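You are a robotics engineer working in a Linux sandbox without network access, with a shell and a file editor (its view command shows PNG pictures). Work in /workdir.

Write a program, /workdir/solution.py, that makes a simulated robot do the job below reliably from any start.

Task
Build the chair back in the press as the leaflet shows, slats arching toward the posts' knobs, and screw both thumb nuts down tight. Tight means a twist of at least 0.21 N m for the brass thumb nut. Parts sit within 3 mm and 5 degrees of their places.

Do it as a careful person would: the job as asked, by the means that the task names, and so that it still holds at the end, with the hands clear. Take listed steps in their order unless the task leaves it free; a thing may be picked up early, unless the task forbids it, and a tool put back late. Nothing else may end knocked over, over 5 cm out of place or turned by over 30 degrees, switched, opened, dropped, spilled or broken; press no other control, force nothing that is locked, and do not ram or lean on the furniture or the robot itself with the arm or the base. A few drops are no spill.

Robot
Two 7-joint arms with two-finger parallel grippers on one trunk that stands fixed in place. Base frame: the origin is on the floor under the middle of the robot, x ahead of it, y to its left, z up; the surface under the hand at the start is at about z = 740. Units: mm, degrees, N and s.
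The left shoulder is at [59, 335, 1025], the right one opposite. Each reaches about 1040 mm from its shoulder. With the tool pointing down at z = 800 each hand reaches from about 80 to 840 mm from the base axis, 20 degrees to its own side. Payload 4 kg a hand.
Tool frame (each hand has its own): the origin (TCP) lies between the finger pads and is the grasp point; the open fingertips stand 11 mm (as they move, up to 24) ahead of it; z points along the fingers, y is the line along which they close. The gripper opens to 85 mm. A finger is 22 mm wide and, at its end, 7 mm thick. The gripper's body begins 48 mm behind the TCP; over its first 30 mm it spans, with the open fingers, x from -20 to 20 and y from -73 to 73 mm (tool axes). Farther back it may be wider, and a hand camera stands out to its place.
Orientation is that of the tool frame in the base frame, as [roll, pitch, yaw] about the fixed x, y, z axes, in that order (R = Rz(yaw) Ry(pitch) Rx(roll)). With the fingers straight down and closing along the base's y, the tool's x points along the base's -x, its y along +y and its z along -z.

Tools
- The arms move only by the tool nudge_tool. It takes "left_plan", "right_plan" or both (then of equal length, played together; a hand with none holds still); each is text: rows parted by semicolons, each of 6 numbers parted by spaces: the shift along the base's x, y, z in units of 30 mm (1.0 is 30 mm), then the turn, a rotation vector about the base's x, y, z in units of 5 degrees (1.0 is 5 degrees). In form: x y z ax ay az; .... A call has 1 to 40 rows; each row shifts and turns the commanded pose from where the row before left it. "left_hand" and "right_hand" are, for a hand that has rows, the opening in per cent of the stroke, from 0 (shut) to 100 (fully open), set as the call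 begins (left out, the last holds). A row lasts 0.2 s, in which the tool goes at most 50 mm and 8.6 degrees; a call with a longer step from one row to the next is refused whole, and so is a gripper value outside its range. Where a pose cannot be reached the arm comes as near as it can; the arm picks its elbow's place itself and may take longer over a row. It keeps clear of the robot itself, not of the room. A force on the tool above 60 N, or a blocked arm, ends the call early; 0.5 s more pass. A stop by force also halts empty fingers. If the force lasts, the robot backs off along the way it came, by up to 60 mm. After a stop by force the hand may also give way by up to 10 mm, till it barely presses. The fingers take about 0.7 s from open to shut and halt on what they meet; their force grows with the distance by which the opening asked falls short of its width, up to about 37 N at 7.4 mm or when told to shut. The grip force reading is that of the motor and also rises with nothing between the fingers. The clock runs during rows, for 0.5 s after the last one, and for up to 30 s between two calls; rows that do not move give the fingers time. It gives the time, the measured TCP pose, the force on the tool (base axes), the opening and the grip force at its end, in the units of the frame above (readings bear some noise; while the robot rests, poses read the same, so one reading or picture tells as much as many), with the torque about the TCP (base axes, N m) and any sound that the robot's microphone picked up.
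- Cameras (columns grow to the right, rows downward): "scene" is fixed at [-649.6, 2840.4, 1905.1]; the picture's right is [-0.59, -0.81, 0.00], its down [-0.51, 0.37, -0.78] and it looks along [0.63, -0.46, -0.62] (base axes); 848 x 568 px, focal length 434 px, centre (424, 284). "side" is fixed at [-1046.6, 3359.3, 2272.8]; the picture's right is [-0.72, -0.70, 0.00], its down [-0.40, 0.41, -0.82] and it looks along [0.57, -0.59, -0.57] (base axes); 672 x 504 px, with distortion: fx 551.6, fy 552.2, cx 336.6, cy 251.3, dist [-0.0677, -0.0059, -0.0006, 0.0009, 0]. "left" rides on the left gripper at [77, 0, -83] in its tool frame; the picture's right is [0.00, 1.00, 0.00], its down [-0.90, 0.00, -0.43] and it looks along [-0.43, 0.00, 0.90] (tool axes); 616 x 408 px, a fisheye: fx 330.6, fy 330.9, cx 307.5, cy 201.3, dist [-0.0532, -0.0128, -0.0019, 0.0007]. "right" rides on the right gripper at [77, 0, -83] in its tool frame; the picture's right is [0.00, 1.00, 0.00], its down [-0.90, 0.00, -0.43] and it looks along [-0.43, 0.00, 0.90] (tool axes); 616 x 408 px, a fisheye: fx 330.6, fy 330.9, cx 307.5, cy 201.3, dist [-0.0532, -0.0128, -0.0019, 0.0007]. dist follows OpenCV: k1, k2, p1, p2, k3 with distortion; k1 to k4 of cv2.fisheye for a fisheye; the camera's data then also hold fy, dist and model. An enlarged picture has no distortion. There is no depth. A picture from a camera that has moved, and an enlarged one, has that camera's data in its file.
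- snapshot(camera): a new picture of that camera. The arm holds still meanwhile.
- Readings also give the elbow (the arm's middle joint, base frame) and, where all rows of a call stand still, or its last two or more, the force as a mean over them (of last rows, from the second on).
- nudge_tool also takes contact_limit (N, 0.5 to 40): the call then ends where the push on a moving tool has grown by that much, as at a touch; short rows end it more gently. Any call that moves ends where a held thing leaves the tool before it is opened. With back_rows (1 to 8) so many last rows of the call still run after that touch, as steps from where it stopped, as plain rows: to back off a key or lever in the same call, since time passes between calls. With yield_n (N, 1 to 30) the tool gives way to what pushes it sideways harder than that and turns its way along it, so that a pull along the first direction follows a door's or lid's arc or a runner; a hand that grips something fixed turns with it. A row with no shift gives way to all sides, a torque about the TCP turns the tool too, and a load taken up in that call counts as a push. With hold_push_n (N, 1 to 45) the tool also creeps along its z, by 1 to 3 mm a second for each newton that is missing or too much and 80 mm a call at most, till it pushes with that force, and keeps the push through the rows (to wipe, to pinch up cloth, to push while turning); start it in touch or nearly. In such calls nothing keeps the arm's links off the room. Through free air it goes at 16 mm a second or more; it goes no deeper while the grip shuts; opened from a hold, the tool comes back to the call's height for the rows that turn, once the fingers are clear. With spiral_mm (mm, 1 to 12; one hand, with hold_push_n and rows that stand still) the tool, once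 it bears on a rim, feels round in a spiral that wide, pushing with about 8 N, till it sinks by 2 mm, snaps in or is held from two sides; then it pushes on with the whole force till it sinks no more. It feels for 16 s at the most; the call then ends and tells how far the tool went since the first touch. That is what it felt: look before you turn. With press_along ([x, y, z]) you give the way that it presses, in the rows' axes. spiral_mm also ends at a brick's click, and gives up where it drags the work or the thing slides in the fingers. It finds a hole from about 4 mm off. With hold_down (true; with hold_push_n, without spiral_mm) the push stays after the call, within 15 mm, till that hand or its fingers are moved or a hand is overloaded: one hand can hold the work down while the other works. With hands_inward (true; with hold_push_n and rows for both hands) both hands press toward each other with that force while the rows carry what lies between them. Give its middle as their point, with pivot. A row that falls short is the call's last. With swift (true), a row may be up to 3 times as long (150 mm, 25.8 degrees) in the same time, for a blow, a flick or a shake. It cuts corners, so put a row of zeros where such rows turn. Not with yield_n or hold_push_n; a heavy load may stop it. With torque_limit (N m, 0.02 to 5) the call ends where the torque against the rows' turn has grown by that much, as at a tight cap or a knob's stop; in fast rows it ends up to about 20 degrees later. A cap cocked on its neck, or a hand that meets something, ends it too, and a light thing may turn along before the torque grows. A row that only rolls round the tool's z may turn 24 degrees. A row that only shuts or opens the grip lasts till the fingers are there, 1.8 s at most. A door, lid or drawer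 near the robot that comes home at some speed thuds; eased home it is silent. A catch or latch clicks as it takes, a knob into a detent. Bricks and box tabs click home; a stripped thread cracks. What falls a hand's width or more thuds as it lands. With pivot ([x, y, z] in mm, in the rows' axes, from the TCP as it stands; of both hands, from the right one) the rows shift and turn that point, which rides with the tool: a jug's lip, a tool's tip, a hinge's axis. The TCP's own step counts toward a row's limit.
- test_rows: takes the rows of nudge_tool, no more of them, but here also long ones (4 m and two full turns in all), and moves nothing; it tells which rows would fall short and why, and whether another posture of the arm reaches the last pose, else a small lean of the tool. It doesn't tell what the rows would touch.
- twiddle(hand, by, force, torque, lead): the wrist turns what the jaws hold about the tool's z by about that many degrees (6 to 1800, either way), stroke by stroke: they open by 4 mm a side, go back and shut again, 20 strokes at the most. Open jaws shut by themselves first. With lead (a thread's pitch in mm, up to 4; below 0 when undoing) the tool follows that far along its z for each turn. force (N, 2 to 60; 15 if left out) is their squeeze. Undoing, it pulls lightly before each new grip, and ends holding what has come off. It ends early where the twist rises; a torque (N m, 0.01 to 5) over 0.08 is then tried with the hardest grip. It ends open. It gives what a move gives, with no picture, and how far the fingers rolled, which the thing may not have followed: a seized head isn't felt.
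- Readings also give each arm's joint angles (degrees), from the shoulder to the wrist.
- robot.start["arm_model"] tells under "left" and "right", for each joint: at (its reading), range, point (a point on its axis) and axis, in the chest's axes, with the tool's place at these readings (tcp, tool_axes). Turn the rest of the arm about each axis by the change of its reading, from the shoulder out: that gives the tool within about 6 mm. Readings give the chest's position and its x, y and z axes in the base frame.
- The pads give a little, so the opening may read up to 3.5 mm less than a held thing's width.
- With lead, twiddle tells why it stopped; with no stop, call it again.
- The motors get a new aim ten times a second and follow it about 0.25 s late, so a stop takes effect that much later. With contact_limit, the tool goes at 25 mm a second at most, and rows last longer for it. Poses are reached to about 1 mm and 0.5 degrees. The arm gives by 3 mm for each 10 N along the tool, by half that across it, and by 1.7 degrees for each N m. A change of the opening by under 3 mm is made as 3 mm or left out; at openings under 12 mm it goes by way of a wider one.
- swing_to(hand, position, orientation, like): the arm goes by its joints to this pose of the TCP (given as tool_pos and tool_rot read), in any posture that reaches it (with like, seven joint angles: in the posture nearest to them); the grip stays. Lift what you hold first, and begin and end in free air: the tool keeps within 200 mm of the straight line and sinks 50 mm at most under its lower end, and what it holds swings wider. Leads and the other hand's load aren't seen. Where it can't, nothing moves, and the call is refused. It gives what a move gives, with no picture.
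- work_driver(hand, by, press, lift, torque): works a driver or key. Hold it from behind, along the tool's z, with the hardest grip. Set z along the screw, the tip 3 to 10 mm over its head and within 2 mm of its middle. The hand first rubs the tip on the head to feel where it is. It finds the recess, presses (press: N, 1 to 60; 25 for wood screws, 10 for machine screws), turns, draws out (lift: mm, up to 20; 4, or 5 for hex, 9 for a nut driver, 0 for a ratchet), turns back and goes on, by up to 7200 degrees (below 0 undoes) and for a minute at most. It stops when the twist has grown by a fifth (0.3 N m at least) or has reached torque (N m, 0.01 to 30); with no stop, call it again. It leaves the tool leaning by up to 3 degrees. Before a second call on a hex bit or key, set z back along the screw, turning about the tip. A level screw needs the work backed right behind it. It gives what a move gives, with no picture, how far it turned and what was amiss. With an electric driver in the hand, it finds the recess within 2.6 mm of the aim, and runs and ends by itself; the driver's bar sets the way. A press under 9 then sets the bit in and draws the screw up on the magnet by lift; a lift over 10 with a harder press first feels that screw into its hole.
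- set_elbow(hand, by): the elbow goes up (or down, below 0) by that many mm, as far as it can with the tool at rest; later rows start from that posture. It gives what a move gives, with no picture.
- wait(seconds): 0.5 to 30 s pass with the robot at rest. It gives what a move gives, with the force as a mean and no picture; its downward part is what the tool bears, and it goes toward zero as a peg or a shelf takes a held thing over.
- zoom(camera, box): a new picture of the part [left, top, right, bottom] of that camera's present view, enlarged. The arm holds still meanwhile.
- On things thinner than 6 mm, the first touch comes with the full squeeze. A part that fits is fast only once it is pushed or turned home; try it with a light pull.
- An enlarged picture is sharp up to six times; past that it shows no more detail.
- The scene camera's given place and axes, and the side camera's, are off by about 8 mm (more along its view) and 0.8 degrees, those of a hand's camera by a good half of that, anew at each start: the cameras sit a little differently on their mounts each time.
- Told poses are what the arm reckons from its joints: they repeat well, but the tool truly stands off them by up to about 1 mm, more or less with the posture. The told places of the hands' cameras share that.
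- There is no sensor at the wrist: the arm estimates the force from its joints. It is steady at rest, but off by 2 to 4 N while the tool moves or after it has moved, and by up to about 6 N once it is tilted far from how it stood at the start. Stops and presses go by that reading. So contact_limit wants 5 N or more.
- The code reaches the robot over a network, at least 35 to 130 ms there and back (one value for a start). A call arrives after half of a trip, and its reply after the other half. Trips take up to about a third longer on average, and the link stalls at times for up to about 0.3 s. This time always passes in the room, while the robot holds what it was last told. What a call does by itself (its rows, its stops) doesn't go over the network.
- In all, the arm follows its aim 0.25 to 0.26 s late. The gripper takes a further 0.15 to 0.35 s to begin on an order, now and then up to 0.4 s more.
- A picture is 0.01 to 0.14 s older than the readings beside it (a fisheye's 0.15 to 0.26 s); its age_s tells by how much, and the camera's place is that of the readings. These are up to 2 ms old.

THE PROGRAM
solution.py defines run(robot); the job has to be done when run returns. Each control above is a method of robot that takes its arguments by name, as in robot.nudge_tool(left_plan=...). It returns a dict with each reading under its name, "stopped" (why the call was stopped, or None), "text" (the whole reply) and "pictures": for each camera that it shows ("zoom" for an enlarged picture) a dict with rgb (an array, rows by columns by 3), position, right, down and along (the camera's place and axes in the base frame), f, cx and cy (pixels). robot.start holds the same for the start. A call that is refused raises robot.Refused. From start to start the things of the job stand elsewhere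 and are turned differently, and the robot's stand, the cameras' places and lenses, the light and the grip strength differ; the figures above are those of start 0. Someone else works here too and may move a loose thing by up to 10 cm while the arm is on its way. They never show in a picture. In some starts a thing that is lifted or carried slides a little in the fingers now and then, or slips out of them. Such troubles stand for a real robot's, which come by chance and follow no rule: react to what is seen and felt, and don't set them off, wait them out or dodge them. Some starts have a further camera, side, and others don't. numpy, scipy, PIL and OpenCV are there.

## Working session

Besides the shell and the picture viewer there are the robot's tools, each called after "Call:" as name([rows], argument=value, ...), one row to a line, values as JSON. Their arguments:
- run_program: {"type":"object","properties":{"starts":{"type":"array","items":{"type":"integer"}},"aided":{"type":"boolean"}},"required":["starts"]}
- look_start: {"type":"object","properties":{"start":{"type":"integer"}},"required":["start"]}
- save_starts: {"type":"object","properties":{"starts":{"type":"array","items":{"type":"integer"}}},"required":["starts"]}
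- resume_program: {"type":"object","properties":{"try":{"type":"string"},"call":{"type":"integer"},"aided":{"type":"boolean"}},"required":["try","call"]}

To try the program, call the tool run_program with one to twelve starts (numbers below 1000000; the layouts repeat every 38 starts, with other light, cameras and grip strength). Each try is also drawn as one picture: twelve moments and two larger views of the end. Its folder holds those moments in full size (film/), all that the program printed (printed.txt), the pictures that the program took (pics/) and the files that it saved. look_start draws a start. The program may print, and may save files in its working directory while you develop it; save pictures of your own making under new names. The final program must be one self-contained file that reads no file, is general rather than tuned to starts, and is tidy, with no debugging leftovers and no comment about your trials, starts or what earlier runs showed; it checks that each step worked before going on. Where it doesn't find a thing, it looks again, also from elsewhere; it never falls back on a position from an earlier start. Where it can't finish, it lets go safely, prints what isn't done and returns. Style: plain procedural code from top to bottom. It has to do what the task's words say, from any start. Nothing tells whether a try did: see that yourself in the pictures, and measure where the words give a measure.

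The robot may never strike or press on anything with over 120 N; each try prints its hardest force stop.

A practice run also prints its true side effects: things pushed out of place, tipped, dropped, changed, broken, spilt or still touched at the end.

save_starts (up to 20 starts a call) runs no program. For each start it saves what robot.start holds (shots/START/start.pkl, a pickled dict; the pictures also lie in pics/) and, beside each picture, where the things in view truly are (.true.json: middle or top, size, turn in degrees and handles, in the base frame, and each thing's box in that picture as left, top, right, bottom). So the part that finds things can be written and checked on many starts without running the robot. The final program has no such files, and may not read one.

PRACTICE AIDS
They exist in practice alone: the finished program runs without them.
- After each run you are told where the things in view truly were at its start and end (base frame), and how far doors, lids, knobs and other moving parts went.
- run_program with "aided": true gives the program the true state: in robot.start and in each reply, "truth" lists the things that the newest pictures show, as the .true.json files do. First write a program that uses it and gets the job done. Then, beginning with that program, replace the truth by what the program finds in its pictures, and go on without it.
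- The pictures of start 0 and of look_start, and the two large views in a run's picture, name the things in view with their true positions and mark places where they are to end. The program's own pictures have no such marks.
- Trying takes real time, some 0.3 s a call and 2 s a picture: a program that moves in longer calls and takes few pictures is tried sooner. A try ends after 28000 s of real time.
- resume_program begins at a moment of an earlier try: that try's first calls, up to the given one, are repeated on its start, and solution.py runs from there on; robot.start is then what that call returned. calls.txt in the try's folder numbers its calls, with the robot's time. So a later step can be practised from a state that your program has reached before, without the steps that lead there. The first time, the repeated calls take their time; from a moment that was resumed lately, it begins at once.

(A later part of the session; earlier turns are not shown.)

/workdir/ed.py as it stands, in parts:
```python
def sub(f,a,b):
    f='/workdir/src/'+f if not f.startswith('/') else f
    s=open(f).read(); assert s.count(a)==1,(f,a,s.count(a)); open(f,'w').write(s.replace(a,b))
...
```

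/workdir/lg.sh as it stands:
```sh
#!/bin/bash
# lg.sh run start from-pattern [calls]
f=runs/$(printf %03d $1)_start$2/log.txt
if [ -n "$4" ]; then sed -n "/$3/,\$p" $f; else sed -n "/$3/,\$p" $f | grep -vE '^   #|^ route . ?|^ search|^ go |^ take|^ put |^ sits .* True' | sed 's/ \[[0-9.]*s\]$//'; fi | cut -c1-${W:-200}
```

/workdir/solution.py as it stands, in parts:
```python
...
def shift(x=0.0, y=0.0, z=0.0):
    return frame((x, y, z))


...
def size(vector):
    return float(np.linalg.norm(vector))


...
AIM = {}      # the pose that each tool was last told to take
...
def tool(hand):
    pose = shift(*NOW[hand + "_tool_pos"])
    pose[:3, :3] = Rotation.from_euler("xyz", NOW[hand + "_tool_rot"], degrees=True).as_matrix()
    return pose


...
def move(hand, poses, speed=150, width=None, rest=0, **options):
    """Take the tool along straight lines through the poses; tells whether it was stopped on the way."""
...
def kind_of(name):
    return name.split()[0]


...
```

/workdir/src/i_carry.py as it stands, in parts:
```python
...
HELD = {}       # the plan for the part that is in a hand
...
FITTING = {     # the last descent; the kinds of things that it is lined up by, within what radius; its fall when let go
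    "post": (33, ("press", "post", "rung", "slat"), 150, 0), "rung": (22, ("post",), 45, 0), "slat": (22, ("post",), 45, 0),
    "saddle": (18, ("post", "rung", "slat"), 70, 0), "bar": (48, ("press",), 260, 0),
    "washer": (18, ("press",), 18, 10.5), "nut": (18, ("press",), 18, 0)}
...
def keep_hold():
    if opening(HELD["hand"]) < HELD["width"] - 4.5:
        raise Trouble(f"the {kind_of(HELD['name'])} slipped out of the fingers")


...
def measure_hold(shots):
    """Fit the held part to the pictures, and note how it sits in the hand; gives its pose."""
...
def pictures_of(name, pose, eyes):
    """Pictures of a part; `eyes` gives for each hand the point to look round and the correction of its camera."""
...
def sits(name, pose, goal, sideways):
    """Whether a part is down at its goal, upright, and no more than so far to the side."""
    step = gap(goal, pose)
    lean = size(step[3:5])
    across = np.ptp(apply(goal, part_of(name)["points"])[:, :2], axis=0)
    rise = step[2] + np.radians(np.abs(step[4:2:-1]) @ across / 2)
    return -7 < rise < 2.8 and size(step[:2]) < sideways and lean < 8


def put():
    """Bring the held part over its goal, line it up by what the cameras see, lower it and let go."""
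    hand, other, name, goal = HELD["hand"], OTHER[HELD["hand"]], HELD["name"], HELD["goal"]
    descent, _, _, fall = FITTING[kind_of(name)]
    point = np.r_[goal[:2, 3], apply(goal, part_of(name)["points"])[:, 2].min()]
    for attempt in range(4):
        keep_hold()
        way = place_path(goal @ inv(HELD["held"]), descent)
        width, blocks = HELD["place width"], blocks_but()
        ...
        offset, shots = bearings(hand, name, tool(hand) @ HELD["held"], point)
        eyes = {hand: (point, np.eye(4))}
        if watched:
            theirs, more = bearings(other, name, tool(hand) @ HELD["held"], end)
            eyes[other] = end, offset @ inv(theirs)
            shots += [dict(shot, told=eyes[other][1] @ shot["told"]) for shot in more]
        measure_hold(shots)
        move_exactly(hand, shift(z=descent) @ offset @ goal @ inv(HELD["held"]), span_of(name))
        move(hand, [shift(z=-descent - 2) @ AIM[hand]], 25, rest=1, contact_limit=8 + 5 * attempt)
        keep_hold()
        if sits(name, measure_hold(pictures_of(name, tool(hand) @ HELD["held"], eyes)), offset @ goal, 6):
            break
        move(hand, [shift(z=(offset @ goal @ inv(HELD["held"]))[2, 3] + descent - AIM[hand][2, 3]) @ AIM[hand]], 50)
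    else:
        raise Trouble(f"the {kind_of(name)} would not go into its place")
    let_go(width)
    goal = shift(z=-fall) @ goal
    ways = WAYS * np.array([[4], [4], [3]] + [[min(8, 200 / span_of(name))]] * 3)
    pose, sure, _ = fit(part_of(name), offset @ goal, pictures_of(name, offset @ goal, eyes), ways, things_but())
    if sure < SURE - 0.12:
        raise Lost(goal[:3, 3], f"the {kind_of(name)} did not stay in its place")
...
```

```bash
cd /workdir && W=230 ./lg.sh 30 8 'goal (.* 920' | head -60
```

```text
=== post at call 251 clock 309 real 281 goal (603.4 -97.2 920.0 y-90.0 t180.0)
 choose_grasp post 1 right cost 1.3 w28/44/44 pick (440.4 -64.9 766.9 y91.5 t10.0) place (603.4 -86.5 932.9 y90.0 t10.0)
 look_at left True cost 0.0
  fit74 still_there post 1 l sure 0.68 ev 107 moved [ 1.   0.9  0.  -0.  -0.  -0. ] -> (441.7 -74.6 754.0 y-88.5 t180.0) true post d[1.7 0.4 0. ] y-89.0 t180
  fit75 still_there post 1 rr sure 0.50 ev 86 moved [-1. -0.  0. -0.  0.  0.] -> (440.7 -74.6 754.0 y-88.5 t180.0) true post d[0.7 0.4 0. ] y-89.0 t180
 look_at left True cost 0.6
  fit76 bearings post 1 rr sure 0.60 ev 145 moved [ 0.4 -0.4  0.2  0.   0.  -0. ] -> (603.8 -97.6 906.2 y-0.0 t0.0) 
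  fit77 bearings post 1 l sure 0.52 ev 116 moved [ 0.7  0.4  0.4  0.   0.  -0.3] -> (612.0 106.7 906.4 y-0.3 t0.0) 
  fit78 measure_hold post 1 rrl sure 0.77 ev 107 moved [ 0.6 -0.7  1.4 -0.4  0.   0.1] -> (571.9 -97.7 979.6 y-89.9 t179.6) true post d[0.9 0.3 1.6] y-90.0 t180
  fit79 measure_hold post 1 rrl sure 0.21 ev 85 moved [ 0.  -1.1  1.8 -5.   0.2  0.1] -> (604.1 -98.2 935.6 y-89.8 t175.3) true post d[ 0.1 -2.2  1.6] y-90.0 t176
  fit80 measure_hold post 1 rrl sure 0.75 ev 104 moved [ 0.   1.1  1.8 -5.1  0.2  0.1] -> (604.1 -96.0 935.5 y-89.9 t175.2) true post d[0.1 0.  1.5] y-90.0 t176
 sits post 1 False [ 0.4  1.6 15.3 -4.8 -0.1  0.2]
 look_at left True cost 0.0
  fit81 bearings post 1 rr sure 0.46 ev 74 moved [ 0.3 -1.  -0.   0.   0.   0.1] -> (603.6 -98.2 906.0 y0.1 t0.0) 
  fit82 bearings post 1 l sure 0.45 ev 72 moved [ 0.9  0.5  0.9  0.   0.  -0.1] -> (612.3 106.8 906.9 y-0.1 t0.0) 
  fit83 measure_hold post 1 rrl sure 0.60 ev 106 moved [-0.5 -1.  -0.6 -0.   0.1  0.1] -> (570.6 -99.3 978.1 y-90.2 t179.4) true post d[ 0.6 -1.3  1.1] y-90.0 t179
  fit84 measure_hold post 1 rrl sure 0.64 ev 114 moved [ 0.2 -0.  -0.  -0.3  0.1 -0.1] -> (604.1 -98.2 920.8 y-90.1 t179.5) true post d[ 0.1 -1.2  0.8] y-90.0 t180
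  fit85 put post 1 rrl sure 0.63 ev 159 moved [-0.3  0.   1.1 -0.5  0.1 -0.2] -> (603.4 -98.2 921.1 y-90.1 t179.5) true post d[ 0.4 -1.2  1.1] y-90.0 t180
 sits post 1 False [-0.3  0.   1.1 -0.5  0.1 -0.2]
  !! put raised Trouble('the post does not sit right')
 choose_grasp post 1 right cost 0.4 w28/44/44 pick (603.2 -86.4 933.9 y89.8 t9.5) place (603.4 -86.5 932.9 y90.0 t10.0)
 look_at left True cost 0.1
  fit86 still_there post 1 l sure 0.40 ev 101 moved [ 1.   3.7  0.  -0.  -0.   0. ] -> (604.2 -93.5 921.1 y-90.1 t179.5) true post d[1.2 3.5 1.1] y-90.0 t180
  fit87 still_there post 1 rr sure 0.50 ev 83 moved [-0.5 -0.   0.  -0.  -0.   0.1] -> (603.7 -93.5 921.1 y-90.1 t179.5) true post d[0.7 3.5 1.1] y-90.0 t180
 look_at left True cost 0.5
  fit88 bearings post 1 rr sure 0.44 ev 92 moved [ 0.1 -0.9 -0.   0.   0.   0.1] -> (603.5 -98.0 906.0 y0.1 t0.0) 
  fit89 bearings post 1 l sure 0.28 ev -8 moved [ 0.9  0.3  0.4  0.   0.  -0. ] -> (612.3 106.6 906.4 y-0.0 t0.0) 
  fit90 measure_hold post 1 rrl sure 0.80 ev 111 moved [ 0.1 -4.1 -1.4  0.3  0.   0.1] -> (571.5 -101.2 976.5 y-90.1 t179.8) true post d[ 0.5 -0.2  0.5] y-90.0 t180
  fit91 measure_hold post 1 rrl sure 0.78 ev 113 moved [-0.  -0.1 -0.3 -0.   0.   0.1] -> (603.2 -97.7 920.0 y-90.1 t179.6) true post d[ 0.2 -0.7  0. ] y-90.0 t180
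  fit92 put post 1 rrl sure 0.78 ev 151 moved [-0.3  0.2 -0.1 -0.3  0.2 -0.2] -> (603.3 -97.8 919.9 y-90.1 t179.7) true post d[ 0.3 -0.8 -0.1] y-90.0 t180
=== saddle at call 332 clock 395 real 370 goal (603.3 39.8 934.0 y90.0 t0.0)
 choose_grasp saddle 0 right cost 1.9 w50/66/66 pick (413.2 -404.0 765.1 y-125.0 t20.0) place (603.3 37.6 947.1 y90.0 t20.0)
 choose_grasp saddle 1 right cost 2.3 w28/44/44 pick (754.1 -497.9 778.4 y-8.5 t20.0) place (598.8 39.8 960.4 y0.0 t20.0)
  fit93 still_there saddle 0 r sure 0.71 ev 47 moved [-0.4  0.   0.   0.   0.   0.2] -> (411.5 -405.8 752.0 y55.2 t0.0) true saddle d[0.5 0.2 0. ] y55.0 t0
  fit94 bearings saddle 0 r sure 0.63 ev 25 moved [ 0.1  2.1  0.1  0.   0.  -0.1] -> (603.4 42.0 922.1 y-0.1 t0.0) 
  fit95 measure_hold saddle 0 r sure 0.68 ev 57 moved [-0.  -1.  -1.4 -0.5 -0.  -0. ] -> (602.9 39.1 975.7 y89.7 t0.5) true saddle d[-0.1 -0.9 -1.3] y-90.0 t0
  fit96 measure_hold saddle 0 r sure 0.73 ev 62 moved [0.1 0.2 0.  0.3 0.  0. ] -> (603.8 39.9 931.9 y89.7 t0.5) true saddle d[ 0.8 -1.1 -1.1] y-90.0 t1
  fit97 put saddle 0 r sure 0.77 ev 53 moved [ 0.9  0.1 -1.2 -1.4 -1.4  0.4] -> (604.3 39.9 932.9 y90.3 t2.0) true saddle d[ 1.3 -1.1 -1.1] y-90.0 t0
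=== saddle at call 355 clock 437 real 400 goal (603.4 -205.2 934.0 y90.0 t0.0)
 choose_grasp saddle 1 right cost 2.0 w28/44/44 pick (754.1 -497.9 778.4 y-8.5 t20.0) place (598.9 -205.2 960.4 y0.0 t20.0)
  fit98 still_there saddle 1 r sure 0.80 ev 39 moved [-1.3  0.4  0.   0.   0.  -0.1] -> (757.3 -498.2 752.0 y-98.6 t0.0) true saddle d[ 0.3 -0.2  0. ] y-99.0 t0
  !! take raised Lost(array([ 758.54, -498.58,  752.  ]), 'could not get hold of the saddle')
 look_at right True cost 0.1
 spot saddle 0.81(828 -496 80) 0.56(526 -356 0)
  fit99 recognise saddle 1 r sure 0.65 ev 40 moved [-1.9 -0.5  0.   0.   0.   0.8] -> (826.6 -496.5 752.0 y80.8 t0.0) true saddle d[-0.4 -0.5  0. ] y-99.0 t0
 choose_grasp saddle 1 none
 plan_drag right (818.7 -496.5 797.0 y0.0 t140.0) [-27.05  -7.25   0.  ]
  !! take raised Lost(array([ 791.66, -503.79,  796.98]), 'the saddle lies where it cannot be gripped')
 look_at right True cost 0.5
 spot saddle 0.79(809 -501 80) 0.56(526 -353 0)
  fit100 recognise saddle 1 r sure 0.63 ev 48 moved [-2.4 -0.1  0.   0.   0.   0.8] -> (806.7 -501.4 752.0 y80.8 t0.0) true saddle d[-0.3 -0.4  0. ] y-99.0 t0
 choose_grasp saddle 1 right cost 2.7 w28/44/44 pick (798.5 -500.1 780.3 y-9.2 t30.0) place (595.1 -205.2 962.3 y0.0 t30.0)
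  fit101 still_there saddle 1 r sure 0.75 ev 35 moved [-0.3 -0.2  0.   0.   0.   0.1] -> (806.4 -501.6 752.0 y80.9 t0.0) true saddle d[-0.6 -0.6  0. ] y-99.0 t0
  fit102 bearings saddle 1 r sure 0.60 ev 32 moved [-0.4 -0.9  0.1  0.   0.   0. ] -> (603.0 -206.1 922.1 y0.0 t0.0) 
  fit103 measure_hold saddle 1 r sure 0.70 ev 44 moved [-0.2 -0.4 -1.8 -0.1  1.2 -0.1] -> (580.6 -227.9 975.2 y-90.0 t1.3) true saddle d[-0.4  0.1 -0.8] y-90.0 t0
  fit104 measure_hold saddle 1 r sure 0.69 ev 43 moved [0.1 0.3 0.1 0.  1.2 0. ] -> (603.6 -204.9 933.1 y-90.1 t1.2) true saddle d[-0.4  0.1 -0.9] y-90.0 t1
  fit105 put saddle 1 r sure 0.89 ev 46 moved [ 0.8 -0.4 -0.6  0.   0.7 -0.5] -> (603.8 -205.6 933.5 y-90.4 t0.7) true saddle d[-0.2 -0.6 -0.5] y-90.0 t0
=== bar at call 406 clock 511 real 446 goal (603.4 -90.2 956.0 y90.0 t0.0)
 choose_grasp bar right cost 1.7 w30/46/46 pick (509.4 -118.5 766.6 y93.7 t10.0) place (603.4 -92.2 972.6 y90.0 t10.0)
 look_at left True cost 0.0
```

```bash
cd /workdir && cat ed.py mk.py && python3 - <<'EOF'
from ed import *
sub('src/i_carry.py','''    return -7 < rise < 2.8 and size(step[:2]) < sideways and lean < 8
''','''    return -7 < rise < 5 and size(step[:2]) < sideways and lean < 8


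def circle(hand, radius, sink):
    """Move the tool round in small level circles while it sinks, so that leaning tenons find their holes."""
    shares = np.linspace(0, 1, 25)[1:]
    radii = radius * np.minimum(1, 6 * np.minimum(shares, 1 - shares))
    move(hand, [shift(r * np.cos(6 * np.pi * s), r * np.sin(6 * np.pi * s), -sink * s) @ AIM[hand]
                for r, s in zip(radii, shares)])
''')
sub('src/i_carry.py','''        move(hand, [shift(z=-descent - 2) @ AIM[hand]], 25, rest=1, contact_limit=8 + 5 * attempt)
        keep_hold()
        if sits(name, measure_hold(pictures_of(name, tool(hand) @ HELD["held"], eyes)), offset @ goal, 6):
            break
''','''        if lower(offset @ goal, eyes, 8 + 5 * attempt):
            break
''')
sub('src/i_carry.py','''def put():''','''def lower(goal, eyes, force):
    """Lower the held part, which is lined up above its goal; tells whether it came to sit there."""
    hand, name = HELD["hand"], HELD["name"]
    seat, on_tenons = shift(z=-FITTING[kind_of(name)][0]) @ AIM[hand], kind_of(name) == "post" and goal[2, 2] < 0
    if on_tenons:
        move(hand, [shift(z=15) @ seat], 25)
    for radius, sink in ((2.0, 6), (3.0, 2), (4.0, 2)) if on_tenons else ((0, 0),):
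        if on_tenons:
            circle(hand, radius, sink)
        move(hand, [shift(z=-2) @ seat], 25, rest=1, contact_limit=force)
        keep_hold()
        if sits(name, measure_hold(pictures_of(name, tool(hand) @ HELD["held"], eyes)), goal, 6):
            return True
    if on_tenons:
        circle(hand, 1.5, -16)
    return False


def put():''')
EOF
python3 mk.py && wc -l solution.py
```

```text
def sub(f,a,b):
    f='/workdir/src/'+f if not f.startswith('/') else f
    s=open(f).read(); assert s.count(a)==1,(f,a,s.count(a)); open(f,'w').write(s.replace(a,b))
def cut(f,start,end,new):
    f='/workdir/src/'+f if not f.startswith('/') else f
    s=open(f).read(); i=s.index(start); j=s.index(end,i+1) if end else len(s); open(f,'w').write(s[:i]+new+s[j:])
import sys,glob
src=''.join(open(f).read().rstrip()+'\n\n\n' for f in sorted(glob.glob('src/*.py'))+sys.argv[1:])
open('solution.py','w').write(src)
1779 solution.pyTraceback (most recent call last):
  File "<stdin>", line 2, in <module>
  File "/workdir/ed.py", line 3, in sub
    s=open(f).read(); assert s.count(a)==1,(f,a,s.count(a)); open(f,'w').write(s.replace(a,b))
      ~~~~^^^
FileNotFoundError: [Errno 2] No such file or directory: '/workdir/src/src/i_carry.py'
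```

```bash
cd /workdir && python3 - <<'EOF'
from ed import *
sub('i_carry.py','''    return -7 < rise < 2.8 and size(step[:2]) < sideways and lean < 8
''','''    return -7 < rise < 5 and size(step[:2]) < sideways and lean < 8


def circle(hand, radius, sink):
    """Move the tool round in small level circles while it sinks, so that leaning tenons find their holes."""
    shares = np.linspace(0, 1, 25)[1:]
    radii = radius * np.minimum(1, 6 * np.minimum(shares, 1 - shares))
    move(hand, [shift(r * np.cos(6 * np.pi * s), r * np.sin(6 * np.pi * s), -sink * s) @ AIM[hand]
                for r, s in zip(radii, shares)])
''')
sub('i_carry.py','''        move(hand, [shift(z=-descent - 2) @ AIM[hand]], 25, rest=1, contact_limit=8 + 5 * attempt)
        keep_hold()
        if sits(name, measure_hold(pictures_of(name, tool(hand) @ HELD["held"], eyes)), offset @ goal, 6):
            break
''','''        if lower(offset @ goal, eyes, 8 + 5 * attempt):
            break
''')
sub('i_carry.py','''def put():''','''def lower(goal, eyes, force):
    """Lower the held part, which is lined up above its goal; tells whether it came to sit there."""
    hand, name = HELD["hand"], HELD["name"]
    seat, on_tenons = shift(z=-FITTING[kind_of(name)][0]) @ AIM[hand], kind_of(name) == "post" and goal[2, 2] < 0
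    if on_tenons:
        move(hand, [shift(z=15) @ seat], 25)
    for radius, sink in ((2.0, 6), (3.0, 2), (4.0, 2)) if on_tenons else ((0, 0),):
        if on_tenons:
            circle(hand, radius, sink)
        move(hand, [shift(z=-2) @ seat], 25, rest=1, contact_limit=force)
        keep_hold()
        if sits(name, measure_hold(pictures_of(name, tool(hand) @ HELD["held"], eyes)), goal, 6):
            return True
    if on_tenons:
        circle(hand, 1.5, -16)
    return False


def put():''')
EOF
python3 mk.py && wc -l solution.py
```

```text
1803 solution.py
```

Call:
run_program(starts=[41,42,44,45,47,48,50,51,52,54,56,58], aided=true)

```text
start 41: the program ran to its end; ended at 1202 s after 796 calls; force stops 0; side effects: none; picture: runs/031_start41/film.png
truly, at the start (base frame, mm): ash chair post middle [454.0, 49.0, 754.0], turned -96.0 degrees; ash chair post middle [523.0, -13.0, 754.0], turned -91.0 degrees; short oak rung middle [462.0, 393.0, 818.0], turned -68.0 degrees; short oak rung middle [513.0, 413.0, 818.0], turned -68.0 degrees; short oak rung middle [564.0, 434.0, 818.0], turned -68.0 degrees; arched cherry slat middle [489.0, 326.0, 818.0], turned -68.0 degrees; arched cherry slat middle [540.0, 347.0, 818.0], turned -68.0 degrees; arched cherry slat middle [591.0, 367.0, 818.0], turned -68.0 degrees; walnut saddle block middle [503.0, -277.0, 752.0], turned -51.0 degrees; walnut saddle block middle [501.0, -353.0, 752.0], turned 95.0 degrees; press bar middle [579.0, -18.0, 750.0], turned -90.0 degrees; steel washer middle [658.0, -326.0, 756.0], turned -95.0 degrees; steel washer middle [652.0, -395.0, 756.0], turned -95.0 degrees; brass thumb nut middle [730.0, -393.0, 747.0], turned 175.0 degrees; brass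 thumb nut middle [577.0, -347.0, 747.0], turned -102.0 degrees
truly, at the end (base frame, mm): ash chair post middle [703.0, 2.0, 782.0], turned -90.0 degrees; ash chair post middle [703.0, 2.0, 920.0], turned -90.0 degrees; short oak rung middle [703.0, 169.0, 851.0], turned -90.0 degrees; short oak rung middle [703.0, 109.0, 851.0], turned -120.0 degrees; short oak rung middle [703.0, 49.0, 851.0], turned -114.0 degrees; arched cherry slat middle [703.0, -142.0, 850.0], turned -90.0 degrees; arched cherry slat middle [703.0, -22.0, 851.0], turned -90.0 degrees; arched cherry slat middle [703.0, -82.0, 851.0], turned -90.0 degrees; walnut saddle block middle [703.0, 139.0, 934.0], turned -90.0 degrees; walnut saddle block middle [704.0, -106.0, 933.0], turned -90.0 degrees; press bar middle [703.0, 9.0, 955.0], turned -90.0 degrees; steel washer middle [704.0, 250.0, 967.0], turned -110.0 degrees; steel washer middle [704.0, -230.0, 966.0], turned -54.0 degrees; brass thumb nut middle [703.0, -230.0, 975.0], turned -3.0 degrees; brass thumb nut middle [703.0, 250.0, 976.0], turned -6.0 degrees
The chair back is in the press and both thumb nuts are tight.

start 42: the program ran to its end; ended at 225 s after 190 calls; force stops 0; side effects: none; picture: runs/031_start42/film.png
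truly, at the start (base frame, mm): ash chair post middle [485.0, -1.0, 754.0], turned -88.0 degrees; ash chair post middle [593.0, -47.0, 754.0], turned -91.0 degrees; short oak rung middle [565.0, 401.0, 818.0], turned -120.0 degrees; short oak rung middle [613.0, 374.0, 818.0], turned -120.0 degrees; short oak rung middle [661.0, 347.0, 818.0], turned -120.0 degrees; arched cherry slat middle [529.0, 339.0, 818.0], turned -120.0 degrees; arched cherry slat middle [577.0, 311.0, 818.0], turned -120.0 degrees; arched cherry slat middle [625.0, 284.0, 818.0], turned -120.0 degrees; walnut saddle block middle [873.0, -462.0, 752.0], turned -132.0 degrees; walnut saddle block middle [625.0, -392.0, 752.0], turned -90.0 degrees; press bar middle [661.0, -56.0, 750.0], turned -88.0 degrees; steel washer middle [728.0, -367.0, 756.0], turned -98.0 degrees; steel washer middle [719.0, -436.0, 756.0], turned -98.0 degrees; brass thumb nut middle [594.0, -328.0, 747.0], turned 54.0 degrees; brass thumb nut middle [507.0, -468.0, 747.0], turned -125.0 degrees
truly, at the end (base frame, mm): ash chair post middle [753.0, -47.0, 782.0], turned -90.0 degrees; ash chair post middle [593.0, -47.0, 754.0], turned -91.0 degrees; short oak rung middle [447.0, 498.0, 747.0], turned 109.0 degrees; short oak rung middle [753.0, 60.0, 851.0], turned -135.0 degrees; short oak rung middle [753.0, 0.0, 851.0], turned -135.0 degrees; arched cherry slat middle [529.0, 339.0, 818.0], turned -120.0 degrees; arched cherry slat middle [577.0, 311.0, 818.0], turned -120.0 degrees; arched cherry slat middle [625.0, 284.0, 818.0], turned -120.0 degrees; walnut saddle block middle [873.0, -462.0, 752.0], turned -132.0 degrees; walnut saddle block middle [625.0, -392.0, 752.0], turned -90.0 degrees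; press bar middle [661.0, -56.0, 750.0], turned -88.0 degrees; steel washer middle [728.0, -367.0, 756.0], turned -98.0 degrees; steel washer middle [719.0, -436.0, 756.0], turned -98.0 degrees; brass thumb nut middle [594.0, -328.0, 747.0], turned 54.0 degrees; brass thumb nut middle [507.0, -468.0, 747.0], turned -125.0 degrees
Not done: the rungs, and what comes after that (DEV no outline).

start 44: the program ran to its end; ended at 1279 s after 877 calls; force stops 0; side effects: none; picture: runs/031_start44/film.png
truly, at the start (base frame, mm): ash chair post middle [398.0, -19.0, 754.0], turned -85.0 degrees; ash chair post middle [488.0, -65.0, 754.0], turned -94.0 degrees; short oak rung middle [497.0, 346.0, 818.0], turned -69.0 degrees; short oak rung middle [549.0, 366.0, 818.0], turned -69.0 degrees; short oak rung middle [600.0, 385.0, 818.0], turned -69.0 degrees; arched cherry slat middle [523.0, 279.0, 818.0], turned -69.0 degrees; arched cherry slat middle [574.0, 298.0, 818.0], turned -69.0 degrees; arched cherry slat middle [626.0, 318.0, 818.0], turned -69.0 degrees; walnut saddle block middle [361.0, -285.0, 752.0], turned -178.0 degrees; walnut saddle block middle [404.0, -417.0, 752.0], turned 169.0 degrees; press bar middle [564.0, -45.0, 750.0], turned -92.0 degrees; steel washer middle [601.0, -362.0, 756.0], turned -88.0 degrees; steel washer middle [604.0, -432.0, 756.0], turned -88.0 degrees; brass thumb nut middle [427.0, -319.0, 747.0], turned 143.0 degrees; brass thumb nut middle [498.0, -391.0, 747.0], turned -171.0 degrees
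truly, at the end (base frame, mm): ash chair post middle [653.0, -47.0, 782.0], turned -90.0 degrees; ash chair post middle [654.0, -47.0, 920.0], turned -90.0 degrees; short oak rung middle [653.0, 120.0, 851.0], turned -90.0 degrees; short oak rung middle [653.0, 0.0, 851.0], turned -95.0 degrees; short oak rung middle [653.0, 60.0, 851.0], turned -104.0 degrees; arched cherry slat middle [654.0, -191.0, 850.0], turned -90.0 degrees; arched cherry slat middle [654.0, -71.0, 851.0], turned -90.0 degrees; arched cherry slat middle [654.0, -131.0, 851.0], turned -90.0 degrees; walnut saddle block middle [654.0, -155.0, 933.0], turned 90.0 degrees; walnut saddle block middle [653.0, 90.0, 934.0], turned -90.0 degrees; press bar middle [653.0, -40.0, 955.0], turned -90.0 degrees; steel washer middle [654.0, 200.0, 968.0], turned -22.0 degrees; steel washer middle [654.0, -280.0, 966.0], turned -87.0 degrees; brass thumb nut middle [653.0, 200.0, 977.0], turned 16.0 degrees; brass thumb nut middle [653.0, -280.0, 975.0], turned 30.0 degrees
The chair back is in the press and both thumb nuts are tight.

start 45: the program ran to its end; ended at 289 s after 243 calls; force stops 0; side effects: none; picture: runs/031_start45/film.png
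truly, at the start (base frame, mm): ash chair post middle [513.0, -23.0, 754.0], turned -89.0 degrees; ash chair post middle [583.0, -66.0, 754.0], turned -85.0 degrees; short oak rung middle [635.0, 447.0, 818.0], turned -99.0 degrees; short oak rung middle [689.0, 439.0, 818.0], turned -99.0 degrees; short oak rung middle [743.0, 430.0, 818.0], turned -99.0 degrees; arched cherry slat middle [623.0, 376.0, 818.0], turned -99.0 degrees; arched cherry slat middle [677.0, 367.0, 818.0], turned -99.0 degrees; arched cherry slat middle [732.0, 359.0, 818.0], turned -99.0 degrees; walnut saddle block middle [646.0, -318.0, 752.0], turned 59.0 degrees; walnut saddle block middle [554.0, -320.0, 752.0], turned 115.0 degrees; press bar middle [670.0, -4.0, 750.0], turned -90.0 degrees; steel washer middle [753.0, -310.0, 756.0], turned -88.0 degrees; steel washer middle [756.0, -380.0, 756.0], turned -88.0 degrees; brass thumb nut middle [462.0, -127.0, 747.0], turned 89.0 degrees; brass thumb nut middle [826.0, -294.0, 747.0], turned -55.0 degrees
truly, at the end (base frame, mm): ash chair post middle [753.0, 3.0, 782.0], turned -90.0 degrees; ash chair post middle [583.0, -66.0, 754.0], turned -85.0 degrees; short oak rung middle [753.0, 170.0, 851.0], turned -150.0 degrees; short oak rung middle [753.0, 110.0, 851.0], turned -150.0 degrees; short oak rung middle [753.0, 50.0, 851.0], turned -150.0 degrees; arched cherry slat middle [623.0, 376.0, 818.0], turned -99.0 degrees; arched cherry slat middle [677.0, 368.0, 818.0], turned -99.0 degrees; arched cherry slat middle [808.0, 341.0, 760.0], turned 173.0 degrees; walnut saddle block middle [646.0, -318.0, 752.0], turned 59.0 degrees; walnut saddle block middle [554.0, -320.0, 752.0], turned 115.0 degrees; press bar middle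 [670.0, -4.0, 750.0], turned -90.0 degrees; steel washer middle [753.0, -310.0, 756.0], turned -88.0 degrees; steel washer middle [756.0, -380.0, 756.0], turned -88.0 degrees; brass thumb nut middle [462.0, -127.0, 747.0], turned 89.0 degrees; brass thumb nut middle [826.0, -294.0, 747.0], turned -55.0 degrees
Not done: the slats, and what comes after that (DEV no outline).

start 47: the program ran to its end; ended at 1425 s after 962 calls; force stops 0; side effects: none; picture: runs/031_start47/film.png
truly, at the start (base frame, mm): ash chair post middle [376.0, -82.0, 754.0], turned -91.0 degrees; ash chair post middle [480.0, 5.0, 754.0], turned -80.0 degrees; short oak rung middle [546.0, 347.0, 818.0], turned -84.0 degrees; short oak rung middle [601.0, 352.0, 818.0], turned -84.0 degrees; short oak rung middle [655.0, 358.0, 818.0], turned -84.0 degrees; arched cherry slat middle [553.0, 275.0, 818.0], turned -84.0 degrees; arched cherry slat middle [608.0, 281.0, 818.0], turned -84.0 degrees; arched cherry slat middle [663.0, 286.0, 818.0], turned -84.0 degrees; walnut saddle block middle [471.0, -295.0, 752.0], turned 105.0 degrees; walnut saddle block middle [384.0, -367.0, 752.0], turned 162.0 degrees; press bar middle [575.0, -28.0, 750.0], turned -89.0 degrees; steel washer middle [625.0, -373.0, 756.0], turned -83.0 degrees; steel washer middle [633.0, -443.0, 756.0], turned -83.0 degrees; brass thumb nut middle [474.0, -451.0, 747.0], turned 38.0 degrees; brass thumb nut middle [539.0, -368.0, 747.0], turned 130.0 degrees
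truly, at the end (base frame, mm): ash chair post middle [653.0, -47.0, 782.0], turned -90.0 degrees; ash chair post middle [653.0, -47.0, 919.0], turned -90.0 degrees; short oak rung middle [653.0, 120.0, 851.0], turned -120.0 degrees; short oak rung middle [653.0, 0.0, 851.0], turned -120.0 degrees; short oak rung middle [653.0, 60.0, 851.0], turned -148.0 degrees; arched cherry slat middle [653.0, -71.0, 851.0], turned -90.0 degrees; arched cherry slat middle [653.0, -131.0, 850.0], turned -90.0 degrees; arched cherry slat middle [653.0, -191.0, 850.0], turned -90.0 degrees; walnut saddle block middle [653.0, 90.0, 934.0], turned -90.0 degrees; walnut saddle block middle [654.0, -155.0, 933.0], turned 90.0 degrees; press bar middle [654.0, -40.0, 955.0], turned -90.0 degrees; steel washer middle [653.0, 200.0, 967.0], turned -23.0 degrees; steel washer middle [654.0, -280.0, 966.0], turned -67.0 degrees; brass thumb nut middle [653.0, -280.0, 975.0], turned -118.0 degrees; brass thumb nut middle [653.0, 200.0, 976.0], turned -33.0 degrees
The chair back is in the press and both thumb nuts are tight.

start 48: the program ran to its end; ended at 1276 s after 839 calls; force stops 1, the hardest at 60 N; side effects: none; picture: runs/031_start48/film.png
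truly, at the start (base frame, mm): ash chair post middle [390.0, 56.0, 754.0], turned 91.0 degrees; ash chair post middle [486.0, 24.0, 754.0], turned -90.0 degrees; short oak rung middle [415.0, 392.0, 818.0], turned -73.0 degrees; short oak rung middle [468.0, 408.0, 818.0], turned -73.0 degrees; short oak rung middle [521.0, 424.0, 818.0], turned -73.0 degrees; arched cherry slat middle [436.0, 323.0, 818.0], turned -73.0 degrees; arched cherry slat middle [489.0, 339.0, 818.0], turned -73.0 degrees; arched cherry slat middle [541.0, 355.0, 818.0], turned -73.0 degrees; walnut saddle block middle [402.0, -233.0, 752.0], turned -53.0 degrees; walnut saddle block middle [442.0, -307.0, 752.0], turned 34.0 degrees; press bar middle [564.0, -21.0, 750.0], turned -96.0 degrees; steel washer middle [558.0, -326.0, 756.0], turned -81.0 degrees; steel washer middle [569.0, -395.0, 756.0], turned -81.0 degrees; brass thumb nut middle [682.0, -307.0, 747.0], turned -85.0 degrees; brass thumb nut middle [476.0, -380.0, 747.0], turned 108.0 degrees; parts block middle [478.0, 376.0, 751.0], turned -73.0 degrees
truly, at the end (base frame, mm): ash chair post middle [653.0, 3.0, 782.0], turned -90.0 degrees; ash chair post middle [653.0, 3.0, 920.0], turned -90.0 degrees; short oak rung middle [653.0, 170.0, 851.0], turned -121.0 degrees; short oak rung middle [653.0, 110.0, 851.0], turned -120.0 degrees; short oak rung middle [653.0, 50.0, 851.0], turned -150.0 degrees; arched cherry slat middle [653.0, -21.0, 851.0], turned -90.0 degrees; arched cherry slat middle [653.0, -81.0, 851.0], turned -90.0 degrees; arched cherry slat middle [653.0, -141.0, 850.0], turned -90.0 degrees; walnut saddle block middle [652.0, 139.0, 934.0], turned -90.0 degrees; walnut saddle block middle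 [653.0, -106.0, 933.0], turned 90.0 degrees; press bar middle [653.0, 10.0, 956.0], turned -90.0 degrees; steel washer middle [653.0, 250.0, 968.0], turned -111.0 degrees; brass thumb nut middle [653.0, -230.0, 975.0], turned 38.0 degrees; brass thumb nut middle [653.0, 250.0, 977.0], turned 4.0 degrees
Not done: the thumb nuts, and what comes after that (a nut did not come down tight).

start 50: the program ran to its end; ended at 496 s after 367 calls; force stops 0; side effects: none; picture: runs/031_start50/film.png
truly, at the start (base frame, mm): ash chair post middle [399.0, -7.0, 754.0], turned 97.0 degrees; ash chair post middle [486.0, -4.0, 754.0], turned -91.0 degrees; short oak rung middle [502.0, 395.0, 818.0], turned -83.0 degrees; short oak rung middle [557.0, 402.0, 818.0], turned -83.0 degrees; short oak rung middle [611.0, 409.0, 818.0], turned -83.0 degrees; arched cherry slat middle [511.0, 324.0, 818.0], turned -83.0 degrees; arched cherry slat middle [566.0, 331.0, 818.0], turned -83.0 degrees; arched cherry slat middle [620.0, 338.0, 818.0], turned -83.0 degrees; walnut saddle block middle [479.0, -268.0, 752.0], turned -25.0 degrees; walnut saddle block middle [450.0, -369.0, 752.0], turned 75.0 degrees; press bar middle [573.0, -8.0, 750.0], turned -95.0 degrees; steel washer middle [616.0, -354.0, 756.0], turned -81.0 degrees; steel washer middle [627.0, -423.0, 756.0], turned -81.0 degrees; brass thumb nut middle [704.0, -402.0, 747.0], turned 91.0 degrees; brass thumb nut middle [539.0, -414.0, 747.0], turned 160.0 degrees
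truly, at the end (base frame, mm): ash chair post middle [653.0, -47.0, 782.0], turned -90.0 degrees; ash chair post middle [653.0, -47.0, 920.0], turned -90.0 degrees; short oak rung middle [653.0, 0.0, 851.0], turned -120.0 degrees; short oak rung middle [653.0, 120.0, 851.0], turned -135.0 degrees; short oak rung middle [653.0, 60.0, 851.0], turned -150.0 degrees; arched cherry slat middle [653.0, -71.0, 851.0], turned -90.0 degrees; arched cherry slat middle [653.0, -131.0, 851.0], turned -90.0 degrees; arched cherry slat middle [654.0, -191.0, 851.0], turned -90.0 degrees; walnut saddle block middle [653.0, 91.0, 934.0], turned 90.0 degrees; walnut saddle block middle [457.0, -411.0, 752.0], turned -97.0 degrees; press bar middle [573.0, -8.0, 750.0], turned -95.0 degrees; steel washer middle [616.0, -354.0, 756.0], turned -81.0 degrees; steel washer middle [627.0, -423.0, 756.0], turned -81.0 degrees; brass thumb nut middle [704.0, -402.0, 747.0], turned 91.0 degrees; brass thumb nut middle [539.0, -414.0, 747.0], turned 160.0 degrees
Not done: the saddles, and what comes after that (stopped (right hand): the held thing left the tool; the commanded pose is now the measured one).

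start 51: the program ran to its end; ended at 1116 s after 688 calls; force stops 0; side effects: none; picture: runs/031_start51/film.png
truly, at the start (base frame, mm): ash chair post middle [353.0, -40.0, 754.0], turned 83.0 degrees; ash chair post middle [432.0, -39.0, 754.0], turned -90.0 degrees; short oak rung middle [519.0, 355.0, 818.0], turned -73.0 degrees; short oak rung middle [572.0, 371.0, 818.0], turned -73.0 degrees; short oak rung middle [624.0, 387.0, 818.0], turned -73.0 degrees; arched cherry slat middle [540.0, 286.0, 818.0], turned -73.0 degrees; arched cherry slat middle [593.0, 302.0, 818.0], turned -73.0 degrees; arched cherry slat middle [646.0, 318.0, 818.0], turned -73.0 degrees; walnut saddle block middle [375.0, -372.0, 752.0], turned -166.0 degrees; walnut saddle block middle [475.0, -390.0, 752.0], turned -133.0 degrees; press bar middle [511.0, -22.0, 750.0], turned 84.0 degrees; steel washer middle [558.0, -375.0, 756.0], turned -90.0 degrees; steel washer middle [558.0, -445.0, 756.0], turned -90.0 degrees; brass thumb nut middle [377.0, -438.0, 747.0], turned -151.0 degrees; brass thumb nut middle [628.0, -411.0, 747.0], turned 66.0 degrees; parts block middle [581.0, 339.0, 751.0], turned -73.0 degrees
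truly, at the end (base frame, mm): ash chair post middle [603.0, -47.0, 782.0], turned -90.0 degrees; ash chair post middle [603.0, -47.0, 920.0], turned -90.0 degrees; short oak rung middle [603.0, 120.0, 851.0], turned -136.0 degrees; short oak rung middle [603.0, 60.0, 851.0], turned 180.0 degrees; short oak rung middle [603.0, 0.0, 851.0], turned -120.0 degrees; arched cherry slat middle [603.0, -71.0, 851.0], turned -90.0 degrees; arched cherry slat middle [603.0, -131.0, 851.0], turned -90.0 degrees; arched cherry slat middle [603.0, -191.0, 851.0], turned -90.0 degrees; walnut saddle block middle [603.0, 91.0, 934.0], turned 90.0 degrees; walnut saddle block middle [602.0, -155.0, 934.0], turned -90.0 degrees; press bar middle [603.0, -41.0, 956.0], turned 90.0 degrees; steel washer middle [603.0, 200.0, 967.0], turned -25.0 degrees; steel washer middle [602.0, -280.0, 967.0], turned -83.0 degrees; brass thumb nut middle [603.0, 200.0, 976.0], turned 31.0 degrees; brass thumb nut middle [603.0, -280.0, 976.0], turned 90.0 degrees
The chair back is in the press and both thumb nuts are tight.

start 52: the program ran to its end; ended at 385 s after 303 calls; force stops 0; side effects: none; picture: runs/031_start52/film.png
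truly, at the start (base frame, mm): ash chair post middle [463.0, 65.0, 754.0], turned -84.0 degrees; ash chair post middle [533.0, -20.0, 754.0], turned -91.0 degrees; short oak rung middle [453.0, 425.0, 818.0], turned -89.0 degrees; short oak rung middle [508.0, 426.0, 818.0], turned -89.0 degrees; short oak rung middle [563.0, 428.0, 818.0], turned -89.0 degrees; arched cherry slat middle [454.0, 353.0, 818.0], turned -89.0 degrees; arched cherry slat middle [509.0, 354.0, 818.0], turned -89.0 degrees; arched cherry slat middle [564.0, 356.0, 818.0], turned -89.0 degrees; walnut saddle block middle [530.0, -277.0, 752.0], turned -170.0 degrees; walnut saddle block middle [632.0, -413.0, 752.0], turned 71.0 degrees; press bar middle [611.0, 0.0, 750.0], turned -95.0 degrees; steel washer middle [726.0, -335.0, 756.0], turned -97.0 degrees; steel washer middle [718.0, -405.0, 756.0], turned -97.0 degrees; brass thumb nut middle [474.0, -257.0, 747.0], turned 79.0 degrees; brass thumb nut middle [444.0, -355.0, 747.0], turned -71.0 degrees
truly, at the end (base frame, mm): ash chair post middle [703.0, 2.0, 782.0], turned -90.0 degrees; ash chair post middle [533.0, -20.0, 754.0], turned -91.0 degrees; short oak rung middle [703.0, 50.0, 851.0], turned -105.0 degrees; short oak rung middle [703.0, 169.0, 851.0], turned -150.0 degrees; short oak rung middle [703.0, 109.0, 851.0], turned -135.0 degrees; arched cherry slat middle [703.0, -81.0, 851.0], turned -90.0 degrees; arched cherry slat middle [511.0, 420.0, 781.0], turned -160.0 degrees; arched cherry slat middle [703.0, -142.0, 851.0], turned -90.0 degrees; walnut saddle block middle [530.0, -277.0, 752.0], turned -170.0 degrees; walnut saddle block middle [632.0, -413.0, 752.0], turned 71.0 degrees; press bar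 middle [611.0, 0.0, 750.0], turned -95.0 degrees; steel washer middle [726.0, -335.0, 756.0], turned -97.0 degrees; steel washer middle [718.0, -405.0, 756.0], turned -97.0 degrees; brass thumb nut middle [474.0, -257.0, 747.0], turned 79.0 degrees; brass thumb nut middle [444.0, -355.0, 747.0], turned -71.0 degrees
Not done: the slats, and what comes after that (DEV no outline).

start 54: the program ran to its end; ended at 1026 s after 656 calls; force stops 0; side effects: none; picture: runs/031_start54/film.png
truly, at the start (base frame, mm): ash chair post middle [344.0, -65.0, 754.0], turned -95.0 degrees; ash chair post middle [422.0, -12.0, 754.0], turned -91.0 degrees; short oak rung middle [465.0, 371.0, 818.0], turned -99.0 degrees; short oak rung middle [519.0, 363.0, 818.0], turned -99.0 degrees; short oak rung middle [573.0, 354.0, 818.0], turned -99.0 degrees; arched cherry slat middle [453.0, 300.0, 818.0], turned -99.0 degrees; arched cherry slat middle [508.0, 292.0, 818.0], turned -99.0 degrees; arched cherry slat middle [562.0, 283.0, 818.0], turned -99.0 degrees; walnut saddle block middle [447.0, -367.0, 752.0], turned 13.0 degrees; walnut saddle block middle [515.0, -376.0, 752.0], turned 116.0 degrees; press bar middle [485.0, -20.0, 750.0], turned -89.0 degrees; steel washer middle [630.0, -370.0, 756.0], turned -113.0 degrees; steel washer middle [602.0, -434.0, 756.0], turned -113.0 degrees; brass thumb nut middle [317.0, -358.0, 747.0], turned 31.0 degrees; brass thumb nut middle [380.0, -419.0, 747.0], turned 142.0 degrees; parts block middle [514.0, 330.0, 751.0], turned -99.0 degrees
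truly, at the end (base frame, mm): ash chair post middle [603.0, -47.0, 782.0], turned -90.0 degrees; ash chair post middle [603.0, -47.0, 920.0], turned -90.0 degrees; short oak rung middle [603.0, 120.0, 851.0], turned -150.0 degrees; short oak rung middle [603.0, 60.0, 851.0], turned -149.0 degrees; short oak rung middle [603.0, 0.0, 851.0], turned -150.0 degrees; arched cherry slat middle [603.0, -71.0, 851.0], turned -90.0 degrees; arched cherry slat middle [603.0, -191.0, 850.0], turned -90.0 degrees; arched cherry slat middle [603.0, -131.0, 850.0], turned -90.0 degrees; walnut saddle block middle [603.0, 90.0, 934.0], turned 90.0 degrees; walnut saddle block middle [604.0, -155.0, 933.0], turned 90.0 degrees; press bar middle [603.0, -40.0, 955.0], turned -90.0 degrees; steel washer middle [604.0, -280.0, 966.0], turned -104.0 degrees; steel washer middle [604.0, 200.0, 967.0], turned -24.0 degrees; brass thumb nut middle [603.0, -280.0, 975.0], turned -54.0 degrees; brass thumb nut middle [603.0, 200.0, 976.0], turned 50.0 degrees
The chair back is in the press and both thumb nuts are tight.

start 56: the program ran to its end; ended at 1269 s after 860 calls; force stops 0; side effects: none; picture: runs/031_start56/film.png
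truly, at the start (base frame, mm): ash chair post middle [503.0, -14.0, 754.0], turned -88.0 degrees; ash chair post middle [565.0, -34.0, 754.0], turned -93.0 degrees; short oak rung middle [577.0, 299.0, 818.0], turned -95.0 degrees; short oak rung middle [632.0, 294.0, 818.0], turned -95.0 degrees; short oak rung middle [687.0, 289.0, 818.0], turned -95.0 degrees; arched cherry slat middle [571.0, 227.0, 818.0], turned -95.0 degrees; arched cherry slat middle [626.0, 222.0, 818.0], turned -95.0 degrees; arched cherry slat middle [681.0, 218.0, 818.0], turned -95.0 degrees; walnut saddle block middle [525.0, -363.0, 752.0], turned -89.0 degrees; walnut saddle block middle [573.0, -504.0, 752.0], turned -79.0 degrees; press bar middle [657.0, -117.0, 750.0], turned -97.0 degrees; steel washer middle [708.0, -440.0, 756.0], turned -92.0 degrees; steel washer middle [706.0, -510.0, 756.0], turned -92.0 degrees; brass thumb nut middle [625.0, -425.0, 747.0], turned -151.0 degrees; brass thumb nut middle [637.0, -494.0, 747.0], turned -90.0 degrees; parts block middle [629.0, 261.0, 751.0], turned -95.0 degrees
truly, at the end (base frame, mm): ash chair post middle [753.0, -97.0, 782.0], turned -90.0 degrees; ash chair post middle [753.0, -97.0, 920.0], turned -90.0 degrees; short oak rung middle [753.0, 70.0, 851.0], turned -74.0 degrees; short oak rung middle [753.0, 10.0, 851.0], turned -103.0 degrees; short oak rung middle [753.0, -50.0, 851.0], turned -115.0 degrees; arched cherry slat middle [753.0, -241.0, 850.0], turned -90.0 degrees; arched cherry slat middle [753.0, -181.0, 850.0], turned -90.0 degrees; arched cherry slat middle [753.0, -121.0, 851.0], turned -90.0 degrees; walnut saddle block middle [753.0, -206.0, 933.0], turned 91.0 degrees; walnut saddle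 block middle [753.0, 39.0, 934.0], turned 91.0 degrees; press bar middle [754.0, -90.0, 955.0], turned -90.0 degrees; steel washer middle [754.0, -331.0, 966.0], turned -67.0 degrees; steel washer middle [754.0, 150.0, 968.0], turned -23.0 degrees; brass thumb nut middle [753.0, -330.0, 975.0], turned -60.0 degrees; brass thumb nut middle [753.0, 150.0, 977.0], turned -71.0 degrees
The chair back is in the press and both thumb nuts are tight.

start 58: the program ran to its end; ended at 529 s after 391 calls; force stops 0; side effects: none; picture: runs/031_start58/film.png
truly, at the start (base frame, mm): ash chair post middle [493.0, 83.0, 754.0], turned -89.0 degrees; ash chair post middle [575.0, 72.0, 754.0], turned -94.0 degrees; short oak rung middle [585.0, 433.0, 818.0], turned -108.0 degrees; short oak rung middle [638.0, 416.0, 818.0], turned -108.0 degrees; short oak rung middle [690.0, 400.0, 818.0], turned -108.0 degrees; arched cherry slat middle [563.0, 365.0, 818.0], turned -108.0 degrees; arched cherry slat middle [616.0, 348.0, 818.0], turned -108.0 degrees; arched cherry slat middle [668.0, 331.0, 818.0], turned -108.0 degrees; walnut saddle block middle [784.0, -387.0, 752.0], turned 15.0 degrees; walnut saddle block middle [624.0, -379.0, 752.0], turned -66.0 degrees; press bar middle [643.0, -32.0, 750.0], turned -89.0 degrees; steel washer middle [710.0, -313.0, 756.0], turned -86.0 degrees; steel washer middle [715.0, -382.0, 756.0], turned -86.0 degrees; brass thumb nut middle [538.0, -282.0, 747.0], turned 70.0 degrees; brass thumb nut middle [554.0, -367.0, 747.0], turned -17.0 degrees
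truly, at the end (base frame, mm): ash chair post middle [753.0, 3.0, 782.0], turned -90.0 degrees; ash chair post middle [753.0, 4.0, 920.0], turned -90.0 degrees; short oak rung middle [951.0, 175.0, 747.0], turned 166.0 degrees; short oak rung middle [754.0, 110.0, 851.0], turned -150.0 degrees; short oak rung middle [753.0, 50.0, 851.0], turned -134.0 degrees; arched cherry slat middle [753.0, -21.0, 851.0], turned -90.0 degrees; arched cherry slat middle [753.0, -81.0, 851.0], turned -90.0 degrees; arched cherry slat middle [752.0, -176.0, 839.0], turned -90.0 degrees; walnut saddle block middle [787.0, -322.0, 752.0], turned 15.0 degrees; walnut saddle block middle [620.0, -345.0, 752.0], turned -66.0 degrees; press bar middle [643.0, -32.0, 750.0], turned -89.0 degrees; steel washer middle [710.0, -313.0, 756.0], turned -86.0 degrees; steel washer middle [715.0, -382.0, 756.0], turned -86.0 degrees; brass thumb nut middle [538.0, -282.0, 747.0], turned 70.0 degrees; brass thumb nut middle [554.0, -367.0, 747.0], turned -17.0 degrees
Not done: the saddles, and what comes after that (the saddle lies where it cannot be gripped).
```

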